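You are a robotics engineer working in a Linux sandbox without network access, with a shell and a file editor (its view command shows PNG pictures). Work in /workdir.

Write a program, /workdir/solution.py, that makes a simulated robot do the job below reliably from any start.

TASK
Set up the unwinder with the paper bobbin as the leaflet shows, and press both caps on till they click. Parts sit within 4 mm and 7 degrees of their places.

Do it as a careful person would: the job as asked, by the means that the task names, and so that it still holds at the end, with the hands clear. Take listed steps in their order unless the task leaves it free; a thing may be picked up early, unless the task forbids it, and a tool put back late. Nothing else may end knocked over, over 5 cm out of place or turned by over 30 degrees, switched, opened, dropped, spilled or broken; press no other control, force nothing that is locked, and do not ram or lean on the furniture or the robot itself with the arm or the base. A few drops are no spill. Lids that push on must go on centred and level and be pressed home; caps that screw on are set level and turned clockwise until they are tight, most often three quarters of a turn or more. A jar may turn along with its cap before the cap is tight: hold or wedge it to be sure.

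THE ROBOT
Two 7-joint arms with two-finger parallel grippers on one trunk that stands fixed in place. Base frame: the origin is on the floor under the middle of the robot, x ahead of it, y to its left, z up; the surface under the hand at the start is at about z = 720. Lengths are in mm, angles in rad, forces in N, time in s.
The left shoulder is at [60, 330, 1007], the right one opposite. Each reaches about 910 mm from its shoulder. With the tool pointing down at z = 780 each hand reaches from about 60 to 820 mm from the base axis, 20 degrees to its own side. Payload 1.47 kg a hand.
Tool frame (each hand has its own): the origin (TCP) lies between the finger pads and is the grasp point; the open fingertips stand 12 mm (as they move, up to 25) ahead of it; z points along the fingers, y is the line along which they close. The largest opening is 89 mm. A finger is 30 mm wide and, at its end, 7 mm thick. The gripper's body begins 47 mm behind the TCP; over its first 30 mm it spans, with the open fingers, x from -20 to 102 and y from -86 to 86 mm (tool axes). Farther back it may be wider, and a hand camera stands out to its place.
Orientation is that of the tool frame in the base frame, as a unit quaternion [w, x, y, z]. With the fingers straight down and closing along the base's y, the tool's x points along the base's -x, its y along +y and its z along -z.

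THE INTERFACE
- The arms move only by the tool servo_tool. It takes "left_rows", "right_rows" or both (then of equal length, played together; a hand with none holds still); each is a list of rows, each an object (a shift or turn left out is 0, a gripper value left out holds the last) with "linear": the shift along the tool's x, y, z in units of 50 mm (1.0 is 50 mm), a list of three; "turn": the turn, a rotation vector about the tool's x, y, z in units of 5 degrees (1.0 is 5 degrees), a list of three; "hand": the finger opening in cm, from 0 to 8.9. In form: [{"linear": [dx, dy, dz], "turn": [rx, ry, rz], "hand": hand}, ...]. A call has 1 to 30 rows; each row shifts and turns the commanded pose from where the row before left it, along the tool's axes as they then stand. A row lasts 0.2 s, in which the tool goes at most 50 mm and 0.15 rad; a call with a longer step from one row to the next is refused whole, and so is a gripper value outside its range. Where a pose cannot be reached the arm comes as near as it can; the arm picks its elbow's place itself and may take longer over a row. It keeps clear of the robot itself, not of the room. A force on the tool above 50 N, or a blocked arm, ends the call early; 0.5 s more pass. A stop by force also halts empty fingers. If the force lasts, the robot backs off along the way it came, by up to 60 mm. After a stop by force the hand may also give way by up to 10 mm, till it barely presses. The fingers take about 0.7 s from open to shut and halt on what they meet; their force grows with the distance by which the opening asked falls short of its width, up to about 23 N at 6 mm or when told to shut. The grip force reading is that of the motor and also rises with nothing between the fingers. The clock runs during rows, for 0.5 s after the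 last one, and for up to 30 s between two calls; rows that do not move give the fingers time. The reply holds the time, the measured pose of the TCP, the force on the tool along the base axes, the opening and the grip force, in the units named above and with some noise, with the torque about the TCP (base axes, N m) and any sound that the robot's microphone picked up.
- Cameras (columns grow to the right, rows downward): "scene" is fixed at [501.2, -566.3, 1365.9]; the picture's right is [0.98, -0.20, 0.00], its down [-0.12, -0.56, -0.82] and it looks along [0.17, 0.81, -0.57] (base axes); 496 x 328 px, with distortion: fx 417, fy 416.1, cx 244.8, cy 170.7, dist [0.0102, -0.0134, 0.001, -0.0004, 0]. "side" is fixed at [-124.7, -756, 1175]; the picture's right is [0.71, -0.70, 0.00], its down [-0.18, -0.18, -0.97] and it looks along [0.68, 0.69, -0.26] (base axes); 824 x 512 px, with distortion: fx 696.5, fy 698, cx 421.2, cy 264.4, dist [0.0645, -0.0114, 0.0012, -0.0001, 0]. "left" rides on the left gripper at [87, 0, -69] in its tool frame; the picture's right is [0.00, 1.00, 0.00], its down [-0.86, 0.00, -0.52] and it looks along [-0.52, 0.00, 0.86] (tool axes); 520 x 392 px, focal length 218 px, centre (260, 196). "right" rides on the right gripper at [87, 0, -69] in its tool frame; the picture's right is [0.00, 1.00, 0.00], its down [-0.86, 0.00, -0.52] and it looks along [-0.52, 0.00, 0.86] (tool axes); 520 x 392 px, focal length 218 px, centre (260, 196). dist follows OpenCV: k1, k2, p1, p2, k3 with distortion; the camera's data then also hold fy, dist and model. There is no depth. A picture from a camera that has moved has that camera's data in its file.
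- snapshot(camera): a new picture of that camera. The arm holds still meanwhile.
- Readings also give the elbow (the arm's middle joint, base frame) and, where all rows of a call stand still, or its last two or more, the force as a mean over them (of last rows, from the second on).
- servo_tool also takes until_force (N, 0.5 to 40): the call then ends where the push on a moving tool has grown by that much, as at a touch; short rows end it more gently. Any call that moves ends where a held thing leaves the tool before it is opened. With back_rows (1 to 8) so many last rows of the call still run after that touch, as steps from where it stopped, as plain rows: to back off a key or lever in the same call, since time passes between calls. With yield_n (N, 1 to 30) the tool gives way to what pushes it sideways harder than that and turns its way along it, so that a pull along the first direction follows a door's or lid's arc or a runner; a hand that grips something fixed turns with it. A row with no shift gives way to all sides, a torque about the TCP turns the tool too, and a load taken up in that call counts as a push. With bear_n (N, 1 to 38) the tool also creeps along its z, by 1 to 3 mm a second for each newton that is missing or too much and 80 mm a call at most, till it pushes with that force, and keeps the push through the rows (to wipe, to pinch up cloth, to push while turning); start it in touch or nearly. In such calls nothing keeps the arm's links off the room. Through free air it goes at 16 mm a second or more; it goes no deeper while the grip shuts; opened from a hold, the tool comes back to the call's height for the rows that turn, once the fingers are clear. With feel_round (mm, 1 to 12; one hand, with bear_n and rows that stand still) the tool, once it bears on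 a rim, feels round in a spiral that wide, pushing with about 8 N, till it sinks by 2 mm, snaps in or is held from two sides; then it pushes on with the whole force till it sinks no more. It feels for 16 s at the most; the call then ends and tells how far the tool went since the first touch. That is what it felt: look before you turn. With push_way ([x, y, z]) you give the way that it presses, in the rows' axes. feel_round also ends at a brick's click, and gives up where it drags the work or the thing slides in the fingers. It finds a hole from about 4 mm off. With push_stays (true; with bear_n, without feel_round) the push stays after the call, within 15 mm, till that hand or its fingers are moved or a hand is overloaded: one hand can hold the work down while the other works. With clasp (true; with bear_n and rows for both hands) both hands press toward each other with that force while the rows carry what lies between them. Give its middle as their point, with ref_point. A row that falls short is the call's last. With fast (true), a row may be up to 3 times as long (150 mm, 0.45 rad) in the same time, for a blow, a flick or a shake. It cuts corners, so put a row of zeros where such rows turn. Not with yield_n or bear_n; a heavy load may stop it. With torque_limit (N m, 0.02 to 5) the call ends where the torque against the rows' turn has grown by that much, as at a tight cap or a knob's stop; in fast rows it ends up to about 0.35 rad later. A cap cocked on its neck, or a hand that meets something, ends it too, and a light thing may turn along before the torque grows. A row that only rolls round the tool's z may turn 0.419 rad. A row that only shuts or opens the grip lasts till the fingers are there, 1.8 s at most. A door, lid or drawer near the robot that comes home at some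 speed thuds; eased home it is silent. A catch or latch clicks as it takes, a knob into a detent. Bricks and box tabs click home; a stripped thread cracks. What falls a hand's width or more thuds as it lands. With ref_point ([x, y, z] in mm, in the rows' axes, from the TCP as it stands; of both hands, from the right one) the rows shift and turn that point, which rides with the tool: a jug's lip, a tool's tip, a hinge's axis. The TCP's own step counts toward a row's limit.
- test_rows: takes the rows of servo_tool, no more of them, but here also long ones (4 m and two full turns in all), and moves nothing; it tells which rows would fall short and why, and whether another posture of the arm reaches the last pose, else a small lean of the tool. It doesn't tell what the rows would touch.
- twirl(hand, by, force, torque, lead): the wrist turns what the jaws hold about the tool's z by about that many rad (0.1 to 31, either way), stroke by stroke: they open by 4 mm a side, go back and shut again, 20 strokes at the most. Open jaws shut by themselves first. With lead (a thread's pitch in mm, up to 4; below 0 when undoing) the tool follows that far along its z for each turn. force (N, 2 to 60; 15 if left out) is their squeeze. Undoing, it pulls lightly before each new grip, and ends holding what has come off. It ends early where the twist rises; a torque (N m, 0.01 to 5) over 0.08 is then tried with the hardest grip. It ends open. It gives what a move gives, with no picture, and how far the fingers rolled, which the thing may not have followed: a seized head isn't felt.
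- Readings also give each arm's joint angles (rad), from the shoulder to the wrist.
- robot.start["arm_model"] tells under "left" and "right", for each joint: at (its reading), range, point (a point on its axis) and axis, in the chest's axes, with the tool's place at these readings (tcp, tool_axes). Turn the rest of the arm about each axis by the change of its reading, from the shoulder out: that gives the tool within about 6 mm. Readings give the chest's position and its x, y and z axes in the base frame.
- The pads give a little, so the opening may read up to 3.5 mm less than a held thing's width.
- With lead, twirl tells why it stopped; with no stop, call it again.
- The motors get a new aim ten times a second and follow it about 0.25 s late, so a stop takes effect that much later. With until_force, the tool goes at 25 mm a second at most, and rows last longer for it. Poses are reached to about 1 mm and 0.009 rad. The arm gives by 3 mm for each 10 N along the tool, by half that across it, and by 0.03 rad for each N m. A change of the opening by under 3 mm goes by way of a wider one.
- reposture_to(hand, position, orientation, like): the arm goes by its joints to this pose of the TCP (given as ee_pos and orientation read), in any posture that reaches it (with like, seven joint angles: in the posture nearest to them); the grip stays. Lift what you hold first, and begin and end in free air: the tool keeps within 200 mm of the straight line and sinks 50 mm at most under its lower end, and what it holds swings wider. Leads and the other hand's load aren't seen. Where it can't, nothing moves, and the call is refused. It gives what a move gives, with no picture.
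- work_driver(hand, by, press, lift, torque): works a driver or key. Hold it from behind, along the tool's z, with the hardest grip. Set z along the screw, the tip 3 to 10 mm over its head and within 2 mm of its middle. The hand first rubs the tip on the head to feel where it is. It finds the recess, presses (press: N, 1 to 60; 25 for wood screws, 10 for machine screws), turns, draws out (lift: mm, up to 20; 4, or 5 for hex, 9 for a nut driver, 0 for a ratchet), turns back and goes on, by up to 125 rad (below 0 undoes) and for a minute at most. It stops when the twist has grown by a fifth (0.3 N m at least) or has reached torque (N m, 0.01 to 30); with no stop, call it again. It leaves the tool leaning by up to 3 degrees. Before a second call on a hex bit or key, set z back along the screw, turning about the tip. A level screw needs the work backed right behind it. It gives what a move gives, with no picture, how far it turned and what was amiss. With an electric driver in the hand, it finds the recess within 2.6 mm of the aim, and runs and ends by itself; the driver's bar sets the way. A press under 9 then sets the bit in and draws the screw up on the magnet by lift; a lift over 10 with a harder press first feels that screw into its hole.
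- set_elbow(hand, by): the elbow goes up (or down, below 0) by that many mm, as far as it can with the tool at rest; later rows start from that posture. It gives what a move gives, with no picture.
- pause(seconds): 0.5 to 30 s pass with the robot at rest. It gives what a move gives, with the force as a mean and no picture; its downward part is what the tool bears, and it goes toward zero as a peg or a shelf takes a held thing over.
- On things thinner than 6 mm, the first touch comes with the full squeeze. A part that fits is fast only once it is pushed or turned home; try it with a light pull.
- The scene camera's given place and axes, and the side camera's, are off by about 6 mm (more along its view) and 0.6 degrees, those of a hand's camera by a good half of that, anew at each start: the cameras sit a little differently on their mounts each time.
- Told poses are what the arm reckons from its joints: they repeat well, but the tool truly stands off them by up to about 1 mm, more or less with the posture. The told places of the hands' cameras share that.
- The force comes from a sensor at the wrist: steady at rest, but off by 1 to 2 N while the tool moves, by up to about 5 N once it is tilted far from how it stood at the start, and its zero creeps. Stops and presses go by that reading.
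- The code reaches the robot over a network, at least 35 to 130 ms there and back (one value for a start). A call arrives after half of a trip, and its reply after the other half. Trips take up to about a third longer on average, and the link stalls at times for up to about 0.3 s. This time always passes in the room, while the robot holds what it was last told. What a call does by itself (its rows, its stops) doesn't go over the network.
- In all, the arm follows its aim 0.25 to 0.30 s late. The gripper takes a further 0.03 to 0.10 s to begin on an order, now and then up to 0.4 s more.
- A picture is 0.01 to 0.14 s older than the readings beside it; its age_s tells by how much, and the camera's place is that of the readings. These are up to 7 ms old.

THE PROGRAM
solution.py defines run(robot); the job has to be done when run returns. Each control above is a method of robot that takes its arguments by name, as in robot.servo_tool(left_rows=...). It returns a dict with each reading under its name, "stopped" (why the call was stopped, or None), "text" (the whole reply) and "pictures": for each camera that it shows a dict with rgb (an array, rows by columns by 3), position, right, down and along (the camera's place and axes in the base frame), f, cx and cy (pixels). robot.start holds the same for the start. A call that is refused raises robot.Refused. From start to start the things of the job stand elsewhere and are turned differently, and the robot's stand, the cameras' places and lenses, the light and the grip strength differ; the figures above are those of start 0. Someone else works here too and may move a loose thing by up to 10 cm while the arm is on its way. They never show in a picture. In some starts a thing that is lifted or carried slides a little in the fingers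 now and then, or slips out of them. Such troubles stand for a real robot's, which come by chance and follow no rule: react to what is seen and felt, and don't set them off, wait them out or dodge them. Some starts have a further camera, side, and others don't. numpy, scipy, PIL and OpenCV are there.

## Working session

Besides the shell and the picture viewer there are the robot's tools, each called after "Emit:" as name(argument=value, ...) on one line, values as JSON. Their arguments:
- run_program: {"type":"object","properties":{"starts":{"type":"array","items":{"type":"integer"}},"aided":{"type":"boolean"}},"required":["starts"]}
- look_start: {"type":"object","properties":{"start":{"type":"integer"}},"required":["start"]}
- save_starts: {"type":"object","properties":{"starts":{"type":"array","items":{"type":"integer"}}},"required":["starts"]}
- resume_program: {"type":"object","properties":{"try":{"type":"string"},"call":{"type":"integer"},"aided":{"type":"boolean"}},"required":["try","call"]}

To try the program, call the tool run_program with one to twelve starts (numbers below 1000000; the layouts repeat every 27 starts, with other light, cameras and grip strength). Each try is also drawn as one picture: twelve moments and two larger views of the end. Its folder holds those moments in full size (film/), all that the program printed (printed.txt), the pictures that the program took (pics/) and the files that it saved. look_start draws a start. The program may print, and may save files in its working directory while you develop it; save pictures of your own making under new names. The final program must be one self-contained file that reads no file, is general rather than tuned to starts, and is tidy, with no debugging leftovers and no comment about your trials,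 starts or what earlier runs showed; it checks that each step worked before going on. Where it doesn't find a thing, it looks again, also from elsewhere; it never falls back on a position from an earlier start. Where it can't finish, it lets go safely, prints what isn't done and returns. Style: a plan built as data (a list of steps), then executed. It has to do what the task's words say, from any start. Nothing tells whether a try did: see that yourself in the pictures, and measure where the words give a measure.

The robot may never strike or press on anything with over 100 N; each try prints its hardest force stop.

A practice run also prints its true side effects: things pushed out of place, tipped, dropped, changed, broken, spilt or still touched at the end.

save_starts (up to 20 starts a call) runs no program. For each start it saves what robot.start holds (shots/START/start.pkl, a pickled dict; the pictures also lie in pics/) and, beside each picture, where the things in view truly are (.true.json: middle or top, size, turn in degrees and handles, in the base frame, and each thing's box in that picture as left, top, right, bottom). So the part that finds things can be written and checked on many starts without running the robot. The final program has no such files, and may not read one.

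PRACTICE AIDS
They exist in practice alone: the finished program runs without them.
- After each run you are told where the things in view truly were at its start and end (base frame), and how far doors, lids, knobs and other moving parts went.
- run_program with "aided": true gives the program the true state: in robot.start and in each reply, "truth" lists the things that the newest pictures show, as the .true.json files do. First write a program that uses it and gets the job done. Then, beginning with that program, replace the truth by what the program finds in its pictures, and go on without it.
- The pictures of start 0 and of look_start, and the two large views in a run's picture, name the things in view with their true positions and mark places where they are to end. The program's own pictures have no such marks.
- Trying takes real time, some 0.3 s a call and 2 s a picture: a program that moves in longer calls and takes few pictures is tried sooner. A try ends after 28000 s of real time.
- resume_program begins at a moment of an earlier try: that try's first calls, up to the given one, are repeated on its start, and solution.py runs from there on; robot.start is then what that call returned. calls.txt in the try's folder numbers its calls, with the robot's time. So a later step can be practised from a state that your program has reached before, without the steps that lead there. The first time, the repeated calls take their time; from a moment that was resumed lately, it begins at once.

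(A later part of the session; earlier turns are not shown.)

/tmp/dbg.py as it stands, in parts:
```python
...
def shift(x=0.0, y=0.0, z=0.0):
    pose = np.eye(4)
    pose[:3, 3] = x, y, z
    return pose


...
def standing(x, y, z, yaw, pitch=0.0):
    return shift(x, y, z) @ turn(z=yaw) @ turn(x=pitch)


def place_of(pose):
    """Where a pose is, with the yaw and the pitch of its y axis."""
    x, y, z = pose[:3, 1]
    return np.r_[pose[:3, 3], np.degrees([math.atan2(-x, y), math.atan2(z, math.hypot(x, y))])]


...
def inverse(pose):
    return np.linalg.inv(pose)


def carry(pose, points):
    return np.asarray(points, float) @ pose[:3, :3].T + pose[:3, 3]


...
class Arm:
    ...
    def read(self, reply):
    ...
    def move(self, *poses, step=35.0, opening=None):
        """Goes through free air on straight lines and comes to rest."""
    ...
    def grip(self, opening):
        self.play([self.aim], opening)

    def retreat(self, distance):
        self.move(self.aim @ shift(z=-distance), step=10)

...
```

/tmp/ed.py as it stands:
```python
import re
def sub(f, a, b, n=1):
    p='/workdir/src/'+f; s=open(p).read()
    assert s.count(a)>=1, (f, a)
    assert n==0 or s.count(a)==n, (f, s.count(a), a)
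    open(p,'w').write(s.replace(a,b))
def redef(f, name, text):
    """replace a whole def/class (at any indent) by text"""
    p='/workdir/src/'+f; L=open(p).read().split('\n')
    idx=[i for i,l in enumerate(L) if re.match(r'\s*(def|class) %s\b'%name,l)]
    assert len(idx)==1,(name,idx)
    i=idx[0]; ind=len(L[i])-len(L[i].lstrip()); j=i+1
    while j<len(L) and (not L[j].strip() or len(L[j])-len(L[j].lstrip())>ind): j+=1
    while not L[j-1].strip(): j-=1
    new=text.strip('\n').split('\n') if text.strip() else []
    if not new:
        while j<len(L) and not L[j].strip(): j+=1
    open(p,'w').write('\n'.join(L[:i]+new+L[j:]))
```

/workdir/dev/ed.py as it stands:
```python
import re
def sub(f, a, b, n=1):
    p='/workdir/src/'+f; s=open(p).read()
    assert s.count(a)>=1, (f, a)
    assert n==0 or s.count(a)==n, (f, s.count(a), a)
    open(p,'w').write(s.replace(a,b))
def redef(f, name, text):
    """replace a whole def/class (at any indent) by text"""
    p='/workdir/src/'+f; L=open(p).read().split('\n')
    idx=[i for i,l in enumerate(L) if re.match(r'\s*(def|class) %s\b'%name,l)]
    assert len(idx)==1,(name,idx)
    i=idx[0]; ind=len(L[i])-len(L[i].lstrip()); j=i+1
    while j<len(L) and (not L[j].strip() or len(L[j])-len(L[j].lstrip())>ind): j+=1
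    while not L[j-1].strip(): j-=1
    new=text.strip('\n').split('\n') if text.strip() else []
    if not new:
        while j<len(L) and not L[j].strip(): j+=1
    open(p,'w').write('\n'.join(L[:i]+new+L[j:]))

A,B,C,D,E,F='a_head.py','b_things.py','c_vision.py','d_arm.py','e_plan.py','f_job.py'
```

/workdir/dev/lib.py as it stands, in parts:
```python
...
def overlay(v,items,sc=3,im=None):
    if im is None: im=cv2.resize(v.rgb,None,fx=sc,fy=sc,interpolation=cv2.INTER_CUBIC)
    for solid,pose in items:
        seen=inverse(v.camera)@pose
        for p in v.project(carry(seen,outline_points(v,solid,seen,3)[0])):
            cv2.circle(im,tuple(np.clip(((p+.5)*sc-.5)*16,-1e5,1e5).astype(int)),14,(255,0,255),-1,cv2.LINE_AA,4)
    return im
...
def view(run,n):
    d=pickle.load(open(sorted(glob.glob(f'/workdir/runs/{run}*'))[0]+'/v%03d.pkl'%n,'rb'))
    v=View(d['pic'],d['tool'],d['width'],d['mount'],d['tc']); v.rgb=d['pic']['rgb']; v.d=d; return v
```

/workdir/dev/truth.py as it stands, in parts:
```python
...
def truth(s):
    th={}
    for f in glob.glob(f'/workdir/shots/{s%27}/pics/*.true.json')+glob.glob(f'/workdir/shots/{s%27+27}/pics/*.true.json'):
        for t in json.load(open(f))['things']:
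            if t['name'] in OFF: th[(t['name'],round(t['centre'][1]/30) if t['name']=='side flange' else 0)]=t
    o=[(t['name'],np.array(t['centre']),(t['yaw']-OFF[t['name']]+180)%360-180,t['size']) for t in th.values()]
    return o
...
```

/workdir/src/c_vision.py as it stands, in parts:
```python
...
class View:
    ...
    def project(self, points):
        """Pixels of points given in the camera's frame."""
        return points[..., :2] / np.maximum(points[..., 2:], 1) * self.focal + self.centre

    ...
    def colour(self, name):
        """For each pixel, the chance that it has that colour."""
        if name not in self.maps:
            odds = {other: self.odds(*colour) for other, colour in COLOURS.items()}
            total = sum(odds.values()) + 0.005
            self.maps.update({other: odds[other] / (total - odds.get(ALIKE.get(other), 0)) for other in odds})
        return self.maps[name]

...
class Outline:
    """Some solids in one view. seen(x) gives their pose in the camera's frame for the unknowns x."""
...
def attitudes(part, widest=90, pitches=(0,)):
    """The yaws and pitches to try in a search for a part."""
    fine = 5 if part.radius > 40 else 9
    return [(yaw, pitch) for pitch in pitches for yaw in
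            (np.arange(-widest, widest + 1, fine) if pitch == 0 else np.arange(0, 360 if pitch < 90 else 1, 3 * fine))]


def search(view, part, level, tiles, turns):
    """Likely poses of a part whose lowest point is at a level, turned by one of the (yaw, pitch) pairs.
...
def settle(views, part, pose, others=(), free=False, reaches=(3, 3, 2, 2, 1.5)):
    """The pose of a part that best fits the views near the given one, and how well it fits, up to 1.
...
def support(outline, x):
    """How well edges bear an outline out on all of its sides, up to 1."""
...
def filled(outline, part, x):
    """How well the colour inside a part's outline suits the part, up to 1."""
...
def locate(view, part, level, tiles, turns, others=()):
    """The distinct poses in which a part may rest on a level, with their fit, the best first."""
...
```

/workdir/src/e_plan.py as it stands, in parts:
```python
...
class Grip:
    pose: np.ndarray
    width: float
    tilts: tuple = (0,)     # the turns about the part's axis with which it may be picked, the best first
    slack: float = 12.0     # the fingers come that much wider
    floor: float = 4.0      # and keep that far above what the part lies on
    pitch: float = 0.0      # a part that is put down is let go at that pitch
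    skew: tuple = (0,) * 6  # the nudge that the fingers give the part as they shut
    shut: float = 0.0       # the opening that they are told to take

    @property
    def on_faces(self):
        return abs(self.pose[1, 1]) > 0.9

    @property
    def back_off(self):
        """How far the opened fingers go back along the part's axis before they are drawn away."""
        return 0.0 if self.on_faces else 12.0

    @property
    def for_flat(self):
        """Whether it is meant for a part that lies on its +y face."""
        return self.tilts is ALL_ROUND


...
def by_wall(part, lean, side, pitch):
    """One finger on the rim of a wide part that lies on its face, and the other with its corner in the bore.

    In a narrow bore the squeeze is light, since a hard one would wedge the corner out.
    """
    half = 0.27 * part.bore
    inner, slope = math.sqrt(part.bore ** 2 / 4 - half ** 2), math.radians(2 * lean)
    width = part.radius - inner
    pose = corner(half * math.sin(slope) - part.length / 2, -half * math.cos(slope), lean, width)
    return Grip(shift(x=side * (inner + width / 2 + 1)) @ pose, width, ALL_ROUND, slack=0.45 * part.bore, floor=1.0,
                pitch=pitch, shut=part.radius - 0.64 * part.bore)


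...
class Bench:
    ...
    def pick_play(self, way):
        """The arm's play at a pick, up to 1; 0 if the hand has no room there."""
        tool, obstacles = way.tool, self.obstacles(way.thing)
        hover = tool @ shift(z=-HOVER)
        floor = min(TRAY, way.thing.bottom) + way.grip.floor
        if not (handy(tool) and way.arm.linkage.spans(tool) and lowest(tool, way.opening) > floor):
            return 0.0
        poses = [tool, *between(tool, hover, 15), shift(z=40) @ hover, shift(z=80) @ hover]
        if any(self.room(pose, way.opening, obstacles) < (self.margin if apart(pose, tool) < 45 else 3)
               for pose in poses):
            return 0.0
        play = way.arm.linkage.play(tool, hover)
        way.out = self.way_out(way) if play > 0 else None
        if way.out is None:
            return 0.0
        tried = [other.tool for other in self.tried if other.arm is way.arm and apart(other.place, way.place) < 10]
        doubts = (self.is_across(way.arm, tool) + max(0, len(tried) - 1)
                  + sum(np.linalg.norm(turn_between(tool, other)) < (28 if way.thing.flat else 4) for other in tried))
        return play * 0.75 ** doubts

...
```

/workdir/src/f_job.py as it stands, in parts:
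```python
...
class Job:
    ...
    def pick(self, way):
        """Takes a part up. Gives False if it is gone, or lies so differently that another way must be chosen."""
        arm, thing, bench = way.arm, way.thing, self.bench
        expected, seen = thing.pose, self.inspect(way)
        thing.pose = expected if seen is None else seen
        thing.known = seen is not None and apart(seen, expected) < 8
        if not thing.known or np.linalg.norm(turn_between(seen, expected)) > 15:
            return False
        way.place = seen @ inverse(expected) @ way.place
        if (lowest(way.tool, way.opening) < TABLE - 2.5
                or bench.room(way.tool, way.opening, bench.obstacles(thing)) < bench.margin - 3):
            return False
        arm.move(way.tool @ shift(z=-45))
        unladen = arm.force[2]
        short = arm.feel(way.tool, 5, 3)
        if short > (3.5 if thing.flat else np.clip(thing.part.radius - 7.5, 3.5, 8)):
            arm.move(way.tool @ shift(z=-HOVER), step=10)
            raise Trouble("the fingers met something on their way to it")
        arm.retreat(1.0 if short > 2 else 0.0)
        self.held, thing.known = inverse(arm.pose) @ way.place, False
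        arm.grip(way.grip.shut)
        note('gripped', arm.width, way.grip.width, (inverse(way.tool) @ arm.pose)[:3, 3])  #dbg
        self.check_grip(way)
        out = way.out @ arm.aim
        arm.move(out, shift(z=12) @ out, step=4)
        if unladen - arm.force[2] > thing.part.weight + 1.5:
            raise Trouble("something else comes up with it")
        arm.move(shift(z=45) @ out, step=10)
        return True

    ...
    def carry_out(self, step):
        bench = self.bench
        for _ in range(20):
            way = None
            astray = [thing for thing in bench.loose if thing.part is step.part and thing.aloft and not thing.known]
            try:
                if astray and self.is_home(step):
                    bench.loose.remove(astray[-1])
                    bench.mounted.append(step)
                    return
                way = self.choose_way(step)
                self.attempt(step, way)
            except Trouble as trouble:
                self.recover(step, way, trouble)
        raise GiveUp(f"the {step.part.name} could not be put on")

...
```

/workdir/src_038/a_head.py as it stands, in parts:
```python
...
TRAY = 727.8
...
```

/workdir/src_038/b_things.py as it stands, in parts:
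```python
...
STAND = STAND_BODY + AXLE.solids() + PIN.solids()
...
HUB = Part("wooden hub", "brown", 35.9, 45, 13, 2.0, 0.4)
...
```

Emit:
resume_program(try="runs/039_start279", call=221, aided=true)

```text
start 279: the program ran to its end; ended at 602 s after 155 calls; force stops 0; side effects: none; picture: runs/045_start279/film.png
truly, at the start (base frame, mm): brake disc middle [659.0, 229.0, 752.0], turned -156.0 degrees; side flange middle [732.0, 299.0, 787.0], turned -156.0 degrees; wooden hub middle [610.0, -226.0, 746.0], turned -120.0 degrees; paper bobbin middle [740.0, -235.0, 777.0], turned -120.0 degrees; side flange middle [760.0, 235.0, 787.0], turned -156.0 degrees; guide roller middle [608.0, 207.0, 740.0], turned -156.0 degrees; axle cap middle [662.0, -308.0, 742.0], turned 79.0 degrees; pin cap middle [598.0, -305.0, 738.0], turned -49.0 degrees; bobbin cradle middle [684.0, -263.0, 730.0], turned -92.0 degrees
truly, at the end (base frame, mm): side flange middle [781.0, 148.0, 729.0], turned 109.0 degrees; wooden hub middle [705.0, 15.0, 825.0], turned 0.0 degrees; paper bobbin middle [705.0, 16.0, 823.0], turned 0.0 degrees; side flange middle [705.0, 42.0, 825.0], turned 0.0 degrees; guide roller middle [608.0, 209.0, 740.0], turned -156.0 degrees; axle cap middle [662.0, -308.0, 742.0], turned 76.0 degrees; pin cap middle [597.0, -305.0, 738.0], turned -47.0 degrees; flange rack middle [699.0, 251.0, 739.0], turned -66.0 degrees; leaflet middle [988.0, -42.0, 853.0], turned -81.0 degrees; bobbin cradle middle [684.0, -263.0, 730.0], turned -92.0 degrees
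```

```bash
cd /workdir && W=220 dev/lg 045
```

```text
 397.7 stand left [705.7  56.3 720.8  -0. ] [-3.2  1.2 -5.3] 0.63
 415.2 examine side flange 3 [780.4 146.  729.8 -38.6  86.3] 0.62 true [-0.4  0.1  0. ] 175 
 429.2 hover side flange left [ -9.  -42.3  -7.3] 0.0 [780.6 146.9 730.4 -29.8  84.4] [0.2 0.9 0.6] [-1.9  0.  -0.5] 0.68 true [-0.6 -0.5  0.9] [0 0 0] [ 33.7 -27.8   4.2] 0
 429.2 VARIANT 1 6 0 51.6 [ -9.  -42.3  -7.3] [780.4 146.  729.8 -38.6  86.3] [780.6 146.9 730.4 -29.8  84.4]
 437.3    dz 2.0 [ 0.2 -0.1  1.7] F [-0.1  0.  -0.2] T [  0. -30.  10.] at [-100.    16.7   50. ]
 439.7    dz 1.0 [0.1 0.  0.8] F [ 0.2  0.  -0.3] T [-10. -10.  10.] at [-21.4   7.1 -14.3]
 442.0    dz 0.0 [-0.   0.  -0.2] F [ 0.1 -0.1  0.1] T [ 20. -20.   0.] at [50. 50. -0.]
 444.4    dz -1.0 [ 0.1  0.  -0.4] F [ 0.8 -0.7  2.2] T [140.  60.  10.] at [-23.2  50.2  24.4]
 446.7    dz -2.0 [ 0.1  0.  -0.5] F [-0.3 -1.   3.6] T [240.  50.  80.] at [-18.5  63.2  16. ]
 449.0    dz -3.0 [ 0.2  0.  -0.6] F [-1.  -0.9  4.9] T [270.  90.  80.] at [-19.9  54.3   5.9]
 451.4    dz -4.0 [ 0.4  0.  -0.6] F [-1.8 -0.8  6. ] T [310. 100. 120.] at [-17.4  52.    1.7]
 453.7    dz -5.0 [ 0.6 -0.1 -0.7] F [-2.4 -1.   7.1] T [400. 110. 180.] at [-16.8  57.2   2.4]
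 456.0    dz -6.0 [ 0.6 -0.1 -0.7] F [-1.1 -1.1  7.9] T [410. 160. 130.] at [-21.7  52.2   4.2]
 456.0   down [ 0.6 -0.1 -0.7] [ 0.  0. -6.]
 456.0   ## down 11 tcp [783.  181.2 755.1] w 60.8 F [-3.7 -0.3  7.4] [([780.0, 146.0, 730.0], 175)]
 460.0   ## shut 12 tcp [784.  182.2 754.1] w 52.8 F [-0.5  0.6  5.5] [([782.0, 148.0, 729.0], 175)]
 461.7   ## up5 13 tcp [782.1 181.7 754.1] w 52.8 F [-1.8  0.2  1.4] [([780.0, 147.0, 729.0], 175)]
 463.5   ## up20 14 tcp [782.4 182.3 769.3] w 52.8 F [-1.2  0.2 -0.8] [([781.0, 148.0, 745.0], 175)]
 487.6 examine side flange 3 [781.2 146.1 730.1 -33.6  85.6] 0.63 true [ 0.1 -1.2  0.1] 175 
 501.8 hover side flange left [ -5.7 -42.5  -2.1] 0.0 [781.5 146.7 730.3 -25.8  84.4] [0.2 0.6 0.2] [0.5 0.  1.3] 0.71 true [ 0.7 -1.4  0.2] [0 0 0] [ 33.7 -27.8   4.2] 0
 501.8 VARIANT 1 4 0 50.0 [ -5.7 -42.5  -2.1] [781.2 146.1 730.1 -33.6  85.6] [781.5 146.7 730.3 -25.8  84.4]
 510.0    dz 2.0 [-0.6  0.2  2.2] F [ 0.3 -0.5 -0.4] T [ 30. -10.  40.] at [-47.1 -47.1  23.5]
 512.3    dz 1.0 [-0.4 -0.1  1.2] F [ 0.1 -0.4  0.1] T [30. 20. 30.] at [-73.7  -0.   73.7]
 514.6    dz 0.0 [-0.6 -0.2  0. ] F [ 0.4 -0.3  0. ] T [20. 40. 30.] at [-34.6 -46.2  84.6]
 517.0    dz -1.0 [-0.5 -0.2 -0.5] F [ 0.7 -0.5  1.7] T [90. 60. 10.] at [-29.4  40.1  23.9]
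 519.3    dz -2.0 [-0.5 -0.1 -0.5] F [ 0.4 -0.7  2.9] T [160. 120.  30.] at [-40.7  49.8  17.6]
 521.7    dz -3.0 [-0.4 -0.2 -0.6] F [-0.2 -0.6  3.8] T [200. 120.  50.] at [-32.7  51.9   6.5]
 524.0    dz -4.0 [-0.3 -0.2 -0.6] F [-1.2 -0.7  5. ] T [270. 120. 110.] at [-25.1  55.    1.7]
 524.0   down [-0.4 -0.2 -0.6] [ 0.  0. -4.]
 524.0   ## down 20 tcp [779.9 181.5 755.2] w 60.8 F [-2.3 -0.2  5.1] [([781.0, 146.0, 729.0], 175)]
 527.4   ## shut 21 tcp [780.6 182.4 754.8] w 52.5 F [-1.4  0.6  4.3] [([782.0, 147.0, 729.0], 175)]
 529.1   ## up5 22 tcp [780.3 182.2 756.8] w 52.5 F [-1.1  0.4 -1.1] [([781.0, 147.0, 732.0], 175)]
 530.9   ## up20 23 tcp [779.6 181.5 771.8] w 52.5 F [-1.2  0.1 -1.2] [([781.0, 146.0, 747.0], 175)]
 554.9 examine side flange 3 [781.4 146.2 731.3 -62.4  86.3] 0.61 true [-0.2 -2.3  0.9] 175 
 567.7 hover side flange left [  4.5 -41.3   8.1] 0.0 [781.  146.8 729.8 -20.6  85.4] [-0.5  0.6 -1.5] [ 3.1 -0.  -0.2] 0.7 true [-0.2 -0.8  0.2] [0 0 0] [ 33.7 -27.8   4.2] 0
 567.7 VARIANT 1 3 0 48.5 [  4.5 -41.3   8.1] [781.4 146.2 731.3 -62.4  86.3] [781.  146.8 729.8 -20.6  85.4]
 576.0    dz 2.0 [-0.   0.3  2.2] F [ 0.2 -0.1 -0.5] T [  0. -10.  10.] at [-19.4  -6.5  -6.5]
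 578.3    dz 1.0 [0.1 0.3 1.3] F [-0.2 -0.2 -0.2] T [ 20. -40.  30.] at [-107.7   15.4   92.3]
 580.6    dz 0.0 [ 0.2 -0.1  0.4] F [-0.2 -0.1  0. ] T [  0. -10.  10.] at [-16.7  33.3  33.3]
 583.0    dz -1.0 [ 0.2 -0.1 -0.7] F [0.  0.  0.2] T [-20.  30.   0.] at [-120.  -80.    0.]
 585.3    dz -2.0 [ 0.1  0.1 -1.8] F [-0.2 -0.1 -0.2] T [  0. -20.   0.] at [-40.   0.  40.]
 587.6    dz -3.0 [ 0.1 -0.  -2.7] F [-0.2 -0.2  0.2] T [10. 10. 20.] at [-46.2  46.2  -0. ]
 587.6   down [ 0.1 -0.  -2.7] [ 0.  0. -3.]
 587.6   ## down 29 tcp [774.5 179.8 755.9] w 60.0 F [-1.   0.1  0.2] [([781.0, 147.0, 729.0], 175)]
 591.2   ## shut 30 tcp [774.6 179.7 756.5] w 49.2 F [-0.3 -0.2  2.4] [([782.0, 148.0, 730.0], 175)]
 592.9   ## up5 31 tcp [774.1 179.8 760.7] w 48.8 F [-1.6 -0.1 -0.3] [([781.0, 149.0, 729.0], 175)]
 594.8   ## up20 32 tcp [774.1 179.5 775.4] w 48.8 F [-0.9 -0.1 -0.1] [([781.0, 149.0, 729.0], 175)]
```

```bash
cd /workdir && python3 - <<'EOF'
exec(open('/workdir/dev/ed.py').read())
sub(E,'''    shut: float = 0.0       # the opening that they are told to take
''','''    shut: float = 0.0       # the opening that they are told to take
    sink: float = 0.0       # they go that much lower first, or press as far as the soft arm gives
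''')
sub(E,'''pitch=pitch, shut=part.radius - 0.64 * part.bore)''','''pitch=pitch, shut=part.radius - 0.68 * part.bore, sink=2.0)''')
sub(F,'''        arm.retreat(1.0 if short > 2 else 0.0)
''','''        arm.move(shift(z=-way.grip.sink) @ arm.aim @ shift(z=-1.0 if short > 2 else 0.0))
''')
sub(E,'''        return play * 0.75 ** doubts''','''        return play * (0.88 if way.thing.flat else 0.75) ** doubts''')
sub(F,'''        for _ in range(20):
            way = None''','''        for _ in range(25):
            way = None''')
EOF
cat > dev/h2.py <<'EOF'
exec(open('/workdir/dev/lib.py').read())
import re
ims=[]
for run in sys.argv[1:]:
    d=glob.glob('/workdir/runs/'+run)[0]; n=None
    for l in open(d+'/log.txt'):
        m=re.search(r'view (\d+)',l)
        if m: n=int(m.group(1))
        if 'cand wooden hub' in l: break
    v=view(run,n); stand=v.d['stand']; s=int(run.split('start')[1])
    tiles=[carry(stand,(x,-270+dy,0))[:2] for x in range(-175,245,40) for dy in range(-220,240,40)]
    f=locate(v,HUB,TRAY,tiles,attitudes(HUB,45),[(x,stand) for x in STAND])
    c,yaw=[(c,y) for nm,c,y,_ in truth(s) if nm==HUB.name][0]
    true=standing(c[0],c[1],745.8,(yaw+90)%180-90); p,q=settle([v],HUB,true)
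    o=Outline(v,[HUB.solid],'brown',lambda x:inverse(v.camera)@p)
    print(run,'true',place_of(true)[[0,1,3]],'from truth',place_of(p)[[0,1,3]],round(support(o,0),2),round(filled(o,HUB,0),2),[(place_of(p)[[0,1,3]].round(),round(q,2)) for p,q in f[:2]])
    x,y=v.project(carry(inverse(v.camera),true[:3,3])).astype(int); k=5
    im=overlay(v,[(HUB.solid,f[0][0])],k)[(y-32)*k:(y+32)*k,(x-38)*k:(x+38)*k]
    m=cv2.resize((v.colour('brown')*255).astype(np.uint8),None,fx=k,fy=k,interpolation=cv2.INTER_NEAREST)[(y-32)*k:(y+32)*k,(x-38)*k:(x+38)*k]
    ims.append(np.hstack([im,np.dstack([m]*3)]))
Image.fromarray(np.vstack([np.hstack(ims[i:i+2]) for i in range(0,len(ims),2)])).save('/workdir/m1.png')
EOF
python3 dev/h2.py 020_start200 020_start201 017_start100 026_start128 036_start263 036_start265 029_start226 028_start218
```

```text
020_start200 true [617. -64.   8.] from truth [618.01 -65.28   3.56] 0.25 1.0 [(array([624., -49.,   7.]), 0.17), (array([ 684., -135.,   10.]), 0.16)]
020_start201 true [ 619. -176.   -7.] from truth [ 619.76 -176.51   -8.05] 0.37 0.82 [(array([ 623., -179.,    9.]), 0.21), (array([ 632., -202.,  -48.]), 0.2)]
017_start100 true [614.  54. -24.] from truth [614.48  54.89 -25.56] 0.28 1.0 [(array([617.,  60., -25.]), 0.32), (array([631., -49., -24.]), 0.28)]
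026_start128 true [616.  38. -21.] from truth [615.17  38.65 -21.76] 0.48 1.0 [(array([617.,  43., -22.]), 0.48), (array([633., -66.,  69.]), 0.17)]
036_start263 true [616.  38. -21.] from truth [616.13  38.23 -22.04] 0.37 1.0 [(array([619.,  43., -17.]), 0.42), (array([627., -64.,  69.]), 0.19)]
036_start265 true [664.   6.   3.] from truth [663.58   6.42   2.98] 0.24 1.0 [(array([663.,  14.,   3.]), 0.31), (array([661., -40.,  15.]), 0.16)]
029_start226 true [610. -80. -21.] from truth [610.09 -78.06 -21.33] 0.27 1.0 [(array([610., -78., -21.]), 0.27), (array([ 632., -184.,  -26.]), 0.2)]
028_start218 true [661. -64.   6.] from truth [662.7  -63.92   6.71] 0.33 0.91 [(array([662., -57.,   6.]), 0.34), (array([668., -85.,  18.]), 0.1)]
```

View /workdir/m1.png

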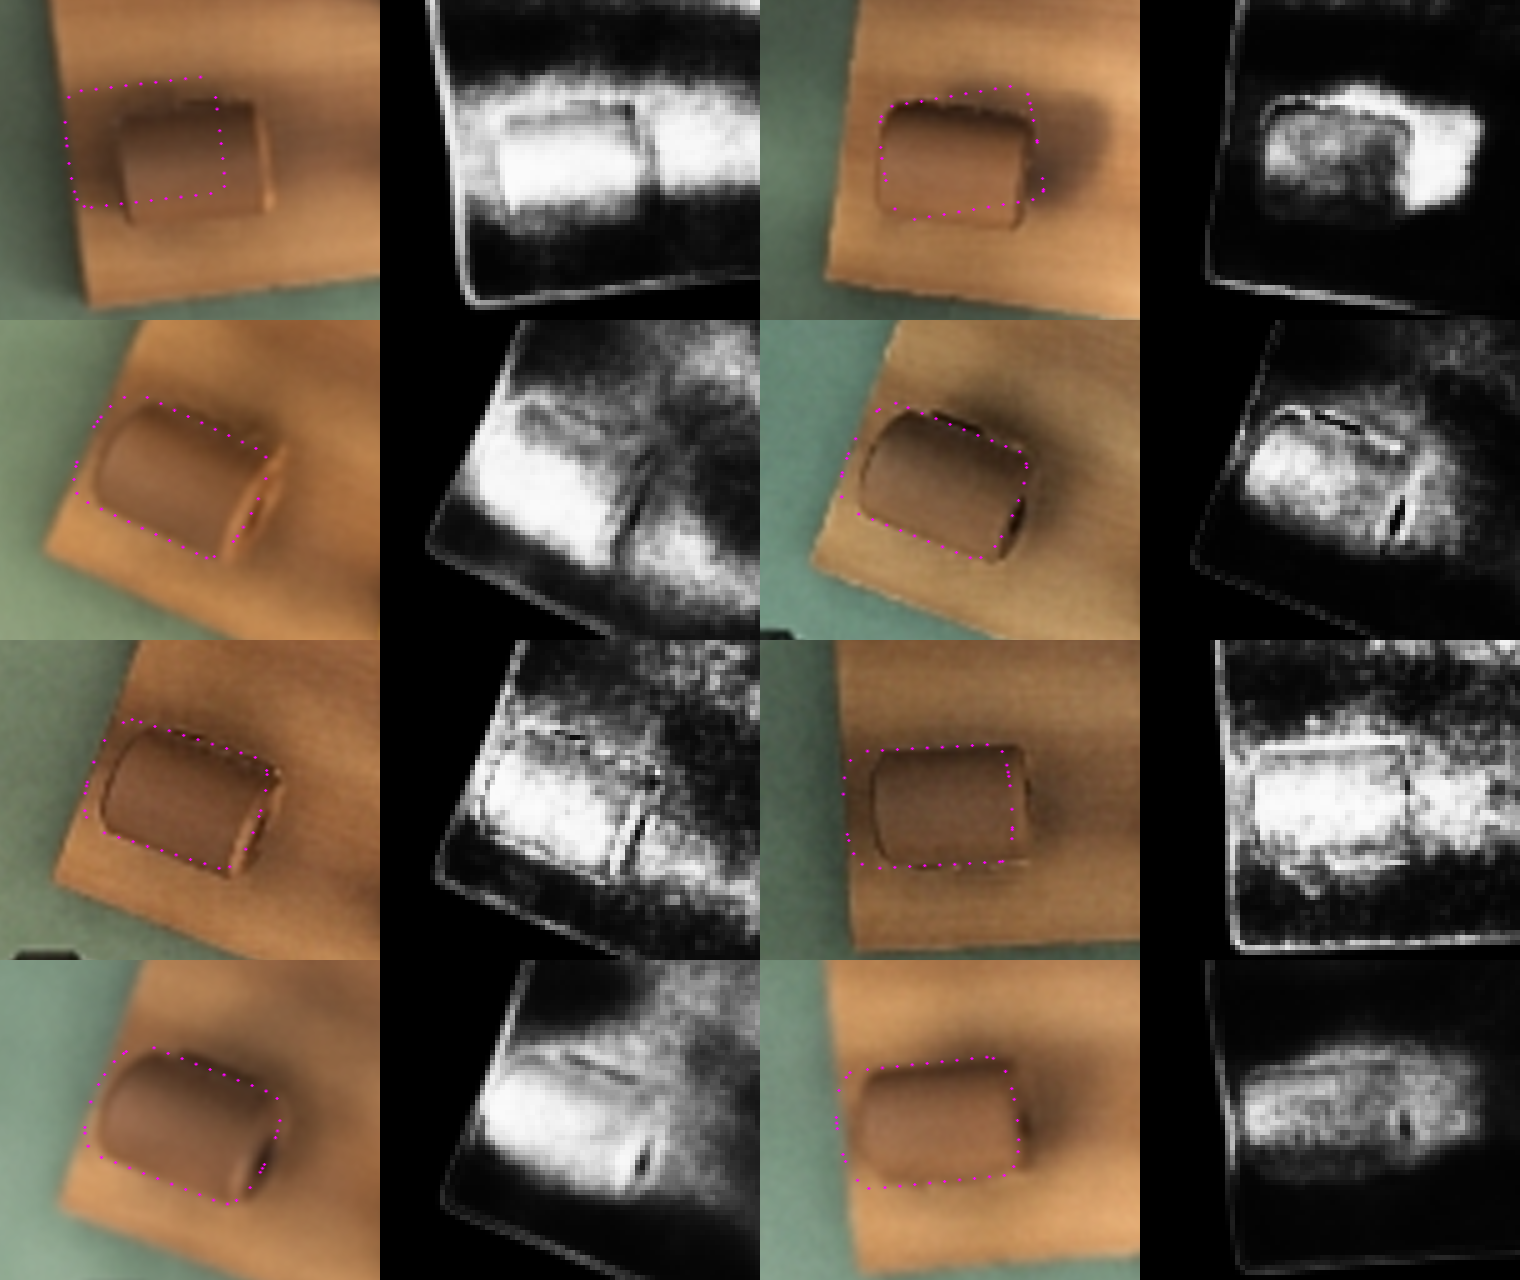

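```bash
cd /workdir && ls && wc -l src/*.py && cat build.py && cat dev/res.py
```

```text
all.txt
build.py
dev
m1.png
m2.png
m3.png
pics
runs
shots
solution.py
src
src_012
src_015
src_017
src_018
src_023
src_026
src_029
src_030
src_038
start0
  168 src/a_head.py
  122 src/b_things.py
  415 src/c_vision.py
  223 src/d_arm.py
  410 src/e_plan.py
  517 src/f_job.py
 1855 total
import glob,sys
final='final' in sys.argv
parts=[open(f).read() for f in sorted(glob.glob('/workdir/src/*.py'))]
if not final: parts.insert(1,'\n'+open('/workdir/dev/dbg.py').read())
for a in sys.argv[1:]:
    if a.endswith('.py'): parts.append(open(a).read())
    if '=' in a: parts.append('\n'+a+'\n')
s=''.join(parts)
if final: s=''.join(l for l in s.splitlines(True) if not l.rstrip().endswith('#dbg'))
compile(s,'solution.py','exec'); open('/workdir/solution.py','w').write(s); print(len(s.splitlines()),'lines')

MOUNTED, UNTIL, BUSY = 1, 8, 0
def run(robot):
    job = Job(robot)
    job.busy = job.arms[BUSY]
    try:
        job.find_stand()
        job.bench.mounted = PLAN[:MOUNTED]
        for side in ('right', 'left'): job.survey(side)
        for step in PLAN[:MOUNTED]:
            job.bench.loose.remove(min((t for t in job.bench.loose if t.part is step.part), key=lambda t: t.known))
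        for step in PLAN[MOUNTED:UNTIL]: job.carry_out(step)
    except (Trouble, GiveUp) as trouble:
        print('Stopped', trouble)
```

```bash
cd /workdir && cat src/a_head.py src/b_things.py
```

```text
"""Sets up the paper unwinder as its leaflet shows.

The hand cameras find the stand and the parts by fitting their known outlines to the pictures.
Each part is picked from its tray, measured in the fingers and slid on to its shaft by feel.
Lengths are in mm, forces in N, angles in degrees; poses are 4 x 4 matrices.
"""
import math
from contextlib import suppress
from dataclasses import dataclass, replace
from functools import cached_property, lru_cache
from itertools import islice, product

import cv2
import numpy as np
from scipy.spatial import ConvexHull
from scipy.spatial.transform import Rotation

TABLE = 720.0
TRAY = 727.8


class Trouble(Exception):
    """A step cannot be carried on as it was begun."""


class Lost(Trouble):
    """The part is no longer in the fingers."""


class Refused(Trouble):
    """The robot would not take an order."""


class GiveUp(Exception):
    """Trying again would not help."""


# ---------------------------------------------------------------- poses and shapes

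def shift(x=0.0, y=0.0, z=0.0):
    pose = np.eye(4)
    pose[:3, 3] = x, y, z
    return pose


def turn(x=0.0, y=0.0, z=0.0):
    """The turn by a rotation vector."""
    pose = np.eye(4)
    pose[:3, :3] = cv2.Rodrigues(np.radians(np.array([x, y, z], float)))[0]
    return pose


def nudge(six):
    return shift(*six[:3]) @ turn(*six[3:6])


def standing(x, y, z, yaw, pitch=0.0):
    return shift(x, y, z) @ turn(z=yaw) @ turn(x=pitch)


def place_of(pose):
    """Where a pose is, with the yaw and the pitch of its y axis."""
    x, y, z = pose[:3, 1]
    return np.r_[pose[:3, 3], np.degrees([math.atan2(-x, y), math.atan2(z, math.hypot(x, y))])]


def aligned(pose, other):
    """The pose with the same place and y line that is turned least from the other."""
    axis = other[:3, :3].T @ pose[:3, 1]
    _, _, _, yaw, pitch = place_of(np.outer(np.r_[axis * np.sign(axis[1]), 0], np.ones(4)))
    return shift(*(pose - other)[:3, 3]) @ other @ standing(0, 0, 0, yaw, pitch)


def inverse(pose):
    return np.linalg.inv(pose)


def carry(pose, points):
    return np.asarray(points, float) @ pose[:3, :3].T + pose[:3, 3]


def turn_between(a, b):
    """The rotation vector, in a's axes, that turns a into b."""
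    return Rotation.from_matrix(a[:3, :3].T @ b[:3, :3]).as_rotvec(degrees=True)


def apart(a, b):
    return float(np.linalg.norm(a[:3, 3] - b[:3, 3]))


def between(start, goal, step):
    """Poses at most a step and 7 degrees apart on the straight line after start, up to goal."""
    spin = turn_between(start, goal)
    count = max(1, math.ceil(apart(start, goal) / step), math.ceil(np.linalg.norm(spin) / 7))
    return [shift(*(goal - start)[:3, 3] * share) @ start @ turn(*spin * share)
            for share in np.arange(1, count + 1) / count]


class Solid:
    """The convex hull of some points."""

    def __init__(self, points, shiny=False):
        self.points = np.asarray(points, float)
        self.shiny = shiny
        self.middle = self.points.mean(0)
        self.reach = np.linalg.norm(self.points - self.middle, axis=1).max()
        hull = ConvexHull(self.points)
        faces = hull.equations
        self.planes = np.unique(faces.round(5), axis=0)
        edges = np.array([(*np.delete(corners, k), i, j) for i, corners in enumerate(hull.simplices)
                          for k, j in enumerate(hull.neighbors[i])
                          if i < j and faces[i, :3] @ faces[j, :3] < 1 - 1e-7])
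        self.ends = self.points[edges[:, :2]]
        self.sides = faces[edges[:, 2:]]

    def outline(self, eye):
        """The ends of the edges that make up the outline as seen from eye."""
        facing = self.sides @ np.r_[eye, 1] > 0
        return self.ends[facing[:, 0] != facing[:, 1]]

    def hides(self, eye, points, margin):
        rays, middle = points - eye, self.middle - eye
        if not (np.linalg.norm(np.cross(rays, middle), axis=1) < (self.reach + 2) * np.linalg.norm(rays, axis=1)).any():
            return np.zeros(len(points), bool)
        slope = rays @ self.planes[:, :3].T
        share = (margin - self.planes @ np.r_[eye, 1]) / np.where(slope == 0, 1e-9, slope)
        enters = np.where(slope < 0, share, -np.inf).max(1)
        leaves = np.where(slope >= 0, share, np.inf).min(1)
        return (enters < leaves) & (enters < 1) & (leaves > 0)

    def distance(self, points):
        """About how far the points lie outside; below zero for those inside."""
        return (points @ self.planes[:, :3].T + self.planes[:, 3]).max(1)

    @cached_property
    def skin(self):
        """Points along all edges."""
        points = [np.linspace(a, b, int(np.linalg.norm(b - a) / 8) + 2) for a, b in self.ends]
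        return np.unique(np.concatenate(points).round(3), axis=0)


def rod(x, z, y0, y1, radius, bevel=0.5, shiny=False):
    """A cylinder along y with bevelled ends."""
    angles = (np.arange(48) + 0.5) * np.pi / 24
    rings = [(y0, radius - bevel), (y0 + bevel, radius), (y1 - bevel, radius), (y1, radius - bevel)]
    return Solid([(x + 1.0014 * r * np.cos(a), y, z + 1.0014 * r * np.sin(a)) for y, r in rings for a in angles],
                 shiny)


def slab(corners, y0, y1):
    return Solid([(x, y, z) for y in (y0, y1) for x, z in corners])


def box(x0, x1, y0, y1, z0, z1):
    return slab([(x0, z0), (x1, z0), (x1, z1), (x0, z1)], y0, y1)


def gap(solids, pose, obstacles):
    """About the least distance between solids at a pose and (solid, pose) obstacles; 50 if it is more."""
    least = 50.0
    for other, place in obstacles:
        across = inverse(place) @ pose
        for solid in solids:
            corners = carry(across, solid.points)
            if np.r_[corners.min(0) - other.points.max(0), other.points.min(0) - corners.max(0)].max() < least:
                least = min(least, other.distance(carry(across, solid.skin)).min(),
                            solid.distance(carry(inverse(across), other.skin)).min())
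    return least


# ---------------------------------------------------------------- the things
# The stand's frame: its origin is on the table under the shoulder of the axle, y runs along the
# shafts toward the upright, z is up. A part's frame: its middle, with y along its bore.

@dataclass(frozen=True)
class Shaft:
    x: float
    z: float
    collar_radius: float
    radius: float
    stub_radius: float
    shoulder: float     # y where the collar ends
    step: float         # y where the thin end begins
    tip: float

    def solids(self):
        return [rod(self.x, self.z, self.shoulder, 23.9, self.collar_radius, shiny=True),
                rod(self.x, self.z, self.step, self.shoulder, self.radius, shiny=True),
                rod(self.x, self.z, self.tip, self.step, self.stub_radius, shiny=True)]


AXLE = Shaft(0.0, 105.0, 12.85, 5.9, 4.3, 0.0, -74.2, -84.8)
PIN = Shaft(-92.5, 61.8, 7.8, 4.25, 2.7, -9.4, -72.2, -82.4)
STAND_BODY = [box(-115.4, 59.7, -21.1, 58.6, 0, 6.5),
              slab([(-111.5, 6.5), (50.3, 6.5), (23.5, 119.7), (14.2, 129.2), (-22.1, 129.5), (-108.7, 80.1)],
                   23.9, 33.5)]
STAND = STAND_BODY + AXLE.solids() + PIN.solids()


class Part:
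    """A round part with a bore along its axis. A cap's bore is open toward +y only."""

    def __init__(self, name, colour, diameter, length, bore, bevel, weight, cap=False):
        self.name, self.colour, self.radius, self.length = name, colour, diameter / 2, length
        self.bore, self.weight, self.cap = bore, weight, cap
        self.solid = rod(0, 0, -length / 2, length / 2, self.radius, bevel)
        self.filling = np.array([(r * math.cos(angle), y * length, r * math.sin(angle))
                                 for r in self.radius * np.array([0.35, 0.6, 0.85]) for y in (-0.38, -0.13, 0.13, 0.38)
                                 for angle in np.arange(0, 6.2, 0.35)])

    def height(self, pitch):
        """How far its middle is above its lowest point."""
        return self.radius * math.cos(math.radians(pitch)) + self.length / 2 * abs(math.sin(math.radians(pitch)))


DISC = Part("brake disc", "grey", 47.8, 9, 13, 0.7, 0.3)
FLANGE = Part("side flange", "red", 119.8, 9, 13, 0.7, 0.8)
HUB = Part("wooden hub", "brown", 35.9, 45, 13, 2.0, 0.4)
BOBBIN = Part("paper bobbin", "tan", 100.3, 44, 37, 0.3, 2.3)
AXLE_CAP = Part("axle cap", "black", 30, 18, 9, 0.4, 0.1, cap=True)
ROLLER = Part("guide roller", "white", 24.2, 62.2, 10, 0.5, 0.4)
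PIN_CAP = Part("pin cap", "yellow", 21, 16, 6, 0.4, 0.1, cap=True)

# Colours as log(red / green), log(blue / green) and log(green), less those of the table: mean, spread.
COLOURS = {
    "green": ((0.0, 0.0, -0.05), (0.04, 0.04, 0.25)),
    "wood": ((0.48, -0.25, -0.10), (0.035, 0.035, 0.2)),
    "blue": ((-0.25, 0.55, -0.55), (0.2, 0.17, 0.5)),
    "red": ((1.15, 0.0, -0.9), (0.22, 0.15, 0.5)),
    "grey": ((0.17, 0.18, -0.5), (0.05, 0.06, 0.3)),
    "black": ((0.18, 0.18, -0.9), (0.07, 0.08, 0.45)),
    "white": ((0.18, 0.12, 0.45), (0.05, 0.06, 0.22)),
    "tan": ((0.39, -0.20, 0.15), (0.035, 0.04, 0.2)),
    "brown": ((0.49, -0.14, -0.38), (0.05, 0.05, 0.2)),
    "yellow": ((0.35, -1.15, 0.2), (0.08, 0.3, 0.3)),
    "orange": ((0.6, -0.5, 0.0), (0.07, 0.1, 0.22)),
    "purple": ((0.48, 0.7, -0.45), (0.1, 0.15, 0.25)),
}
ALIKE = {"grey": "black", "black": "grey"}


# ---------------------------------------------------------------- the gripper, in the tool's frame

OPEN = 89.0
MOUNT = shift(87, 0, -70) @ turn(y=-31.13) @ turn(z=90)


def fingertip(width):
    """How far the fingertips stand ahead of the tool point: they swing forward as they close."""
    return math.sqrt(55 ** 2 - (width / 2 - 9) ** 2) - 30.0


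@lru_cache
def fingers(width):
    tip, y = fingertip(width), width / 2
    link = [(y + 2, tip - 46), (y + 11, tip - 37), (y + 20, tip - 42), (y + 36, tip - 60), (11, -76), (45, -91)]
    knuckle = [(y + 31, tip - 57), *((52 + 0.8 * y, tip - 0.36 * y - back) for back in (61, 67)), (47, -90)]
    solids = []
    for side in (-1, 1):
        solids += [box(-16, 16, side * y, side * (y + 7), tip - 42, tip),
                   box(-9, 9, side * (y + 6), side * (y + 11.5), tip - 45, tip - 13),
                   Solid([(x, side * a, b) for x in (-18, 18) for a, b in link]),
                   Solid([(x, side * a, b) for x in (-7, 7) for a, b in knuckle])]
    return solids


PALM = [Solid([(a * x, b * y, z) for a in (-1, 1) for b in (-1, 1)
               for x, y, z in ((22, 38, -47), (24, 52, -77), (38, 52, -110), (38, 52, -250))])]
BODY = PALM + [slab([(30, -130), (30, -110), (72, -70), (98, -60), (108, -82), (85, -102)], -18, 18),
               box(-57, -25, -19, 19, -120, -79)]


def hand_points(width):
    return np.concatenate([solid.points for solid in fingers(width) + BODY])


def lowest(tool, width):
    return carry(tool, hand_points(width))[:, 2].min()


def finger_marks(width):
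    """Points on clean edges of the open fingers, with the way along each edge and the way out of it."""
    y = width / 2
    edges = [((12, y, 10.0), (-12, y, 10.0), (0, -1, 1), 8),
             ((-13.8, y, 6), (-13.8, y, -16), (-1, -1, 0), 10),
             ((16.5, y + 3.2, 8.85), (16.5, y + 5.6, 8.85), (1, 0, 1), 4),
             ((16.5, y + 6.86, 6), (16.5, y + 6.86, -4), (1, 1, 0), 8)]
    marks = [np.array([point, np.subtract(b, a) / 20, np.multiply(out, 0.3)]) * (1, side, 1)
             for side in (-1, 1) for a, b, out, count in edges for point in np.linspace(a, b, count)]
    return np.array(marks).transpose(1, 0, 2)
```

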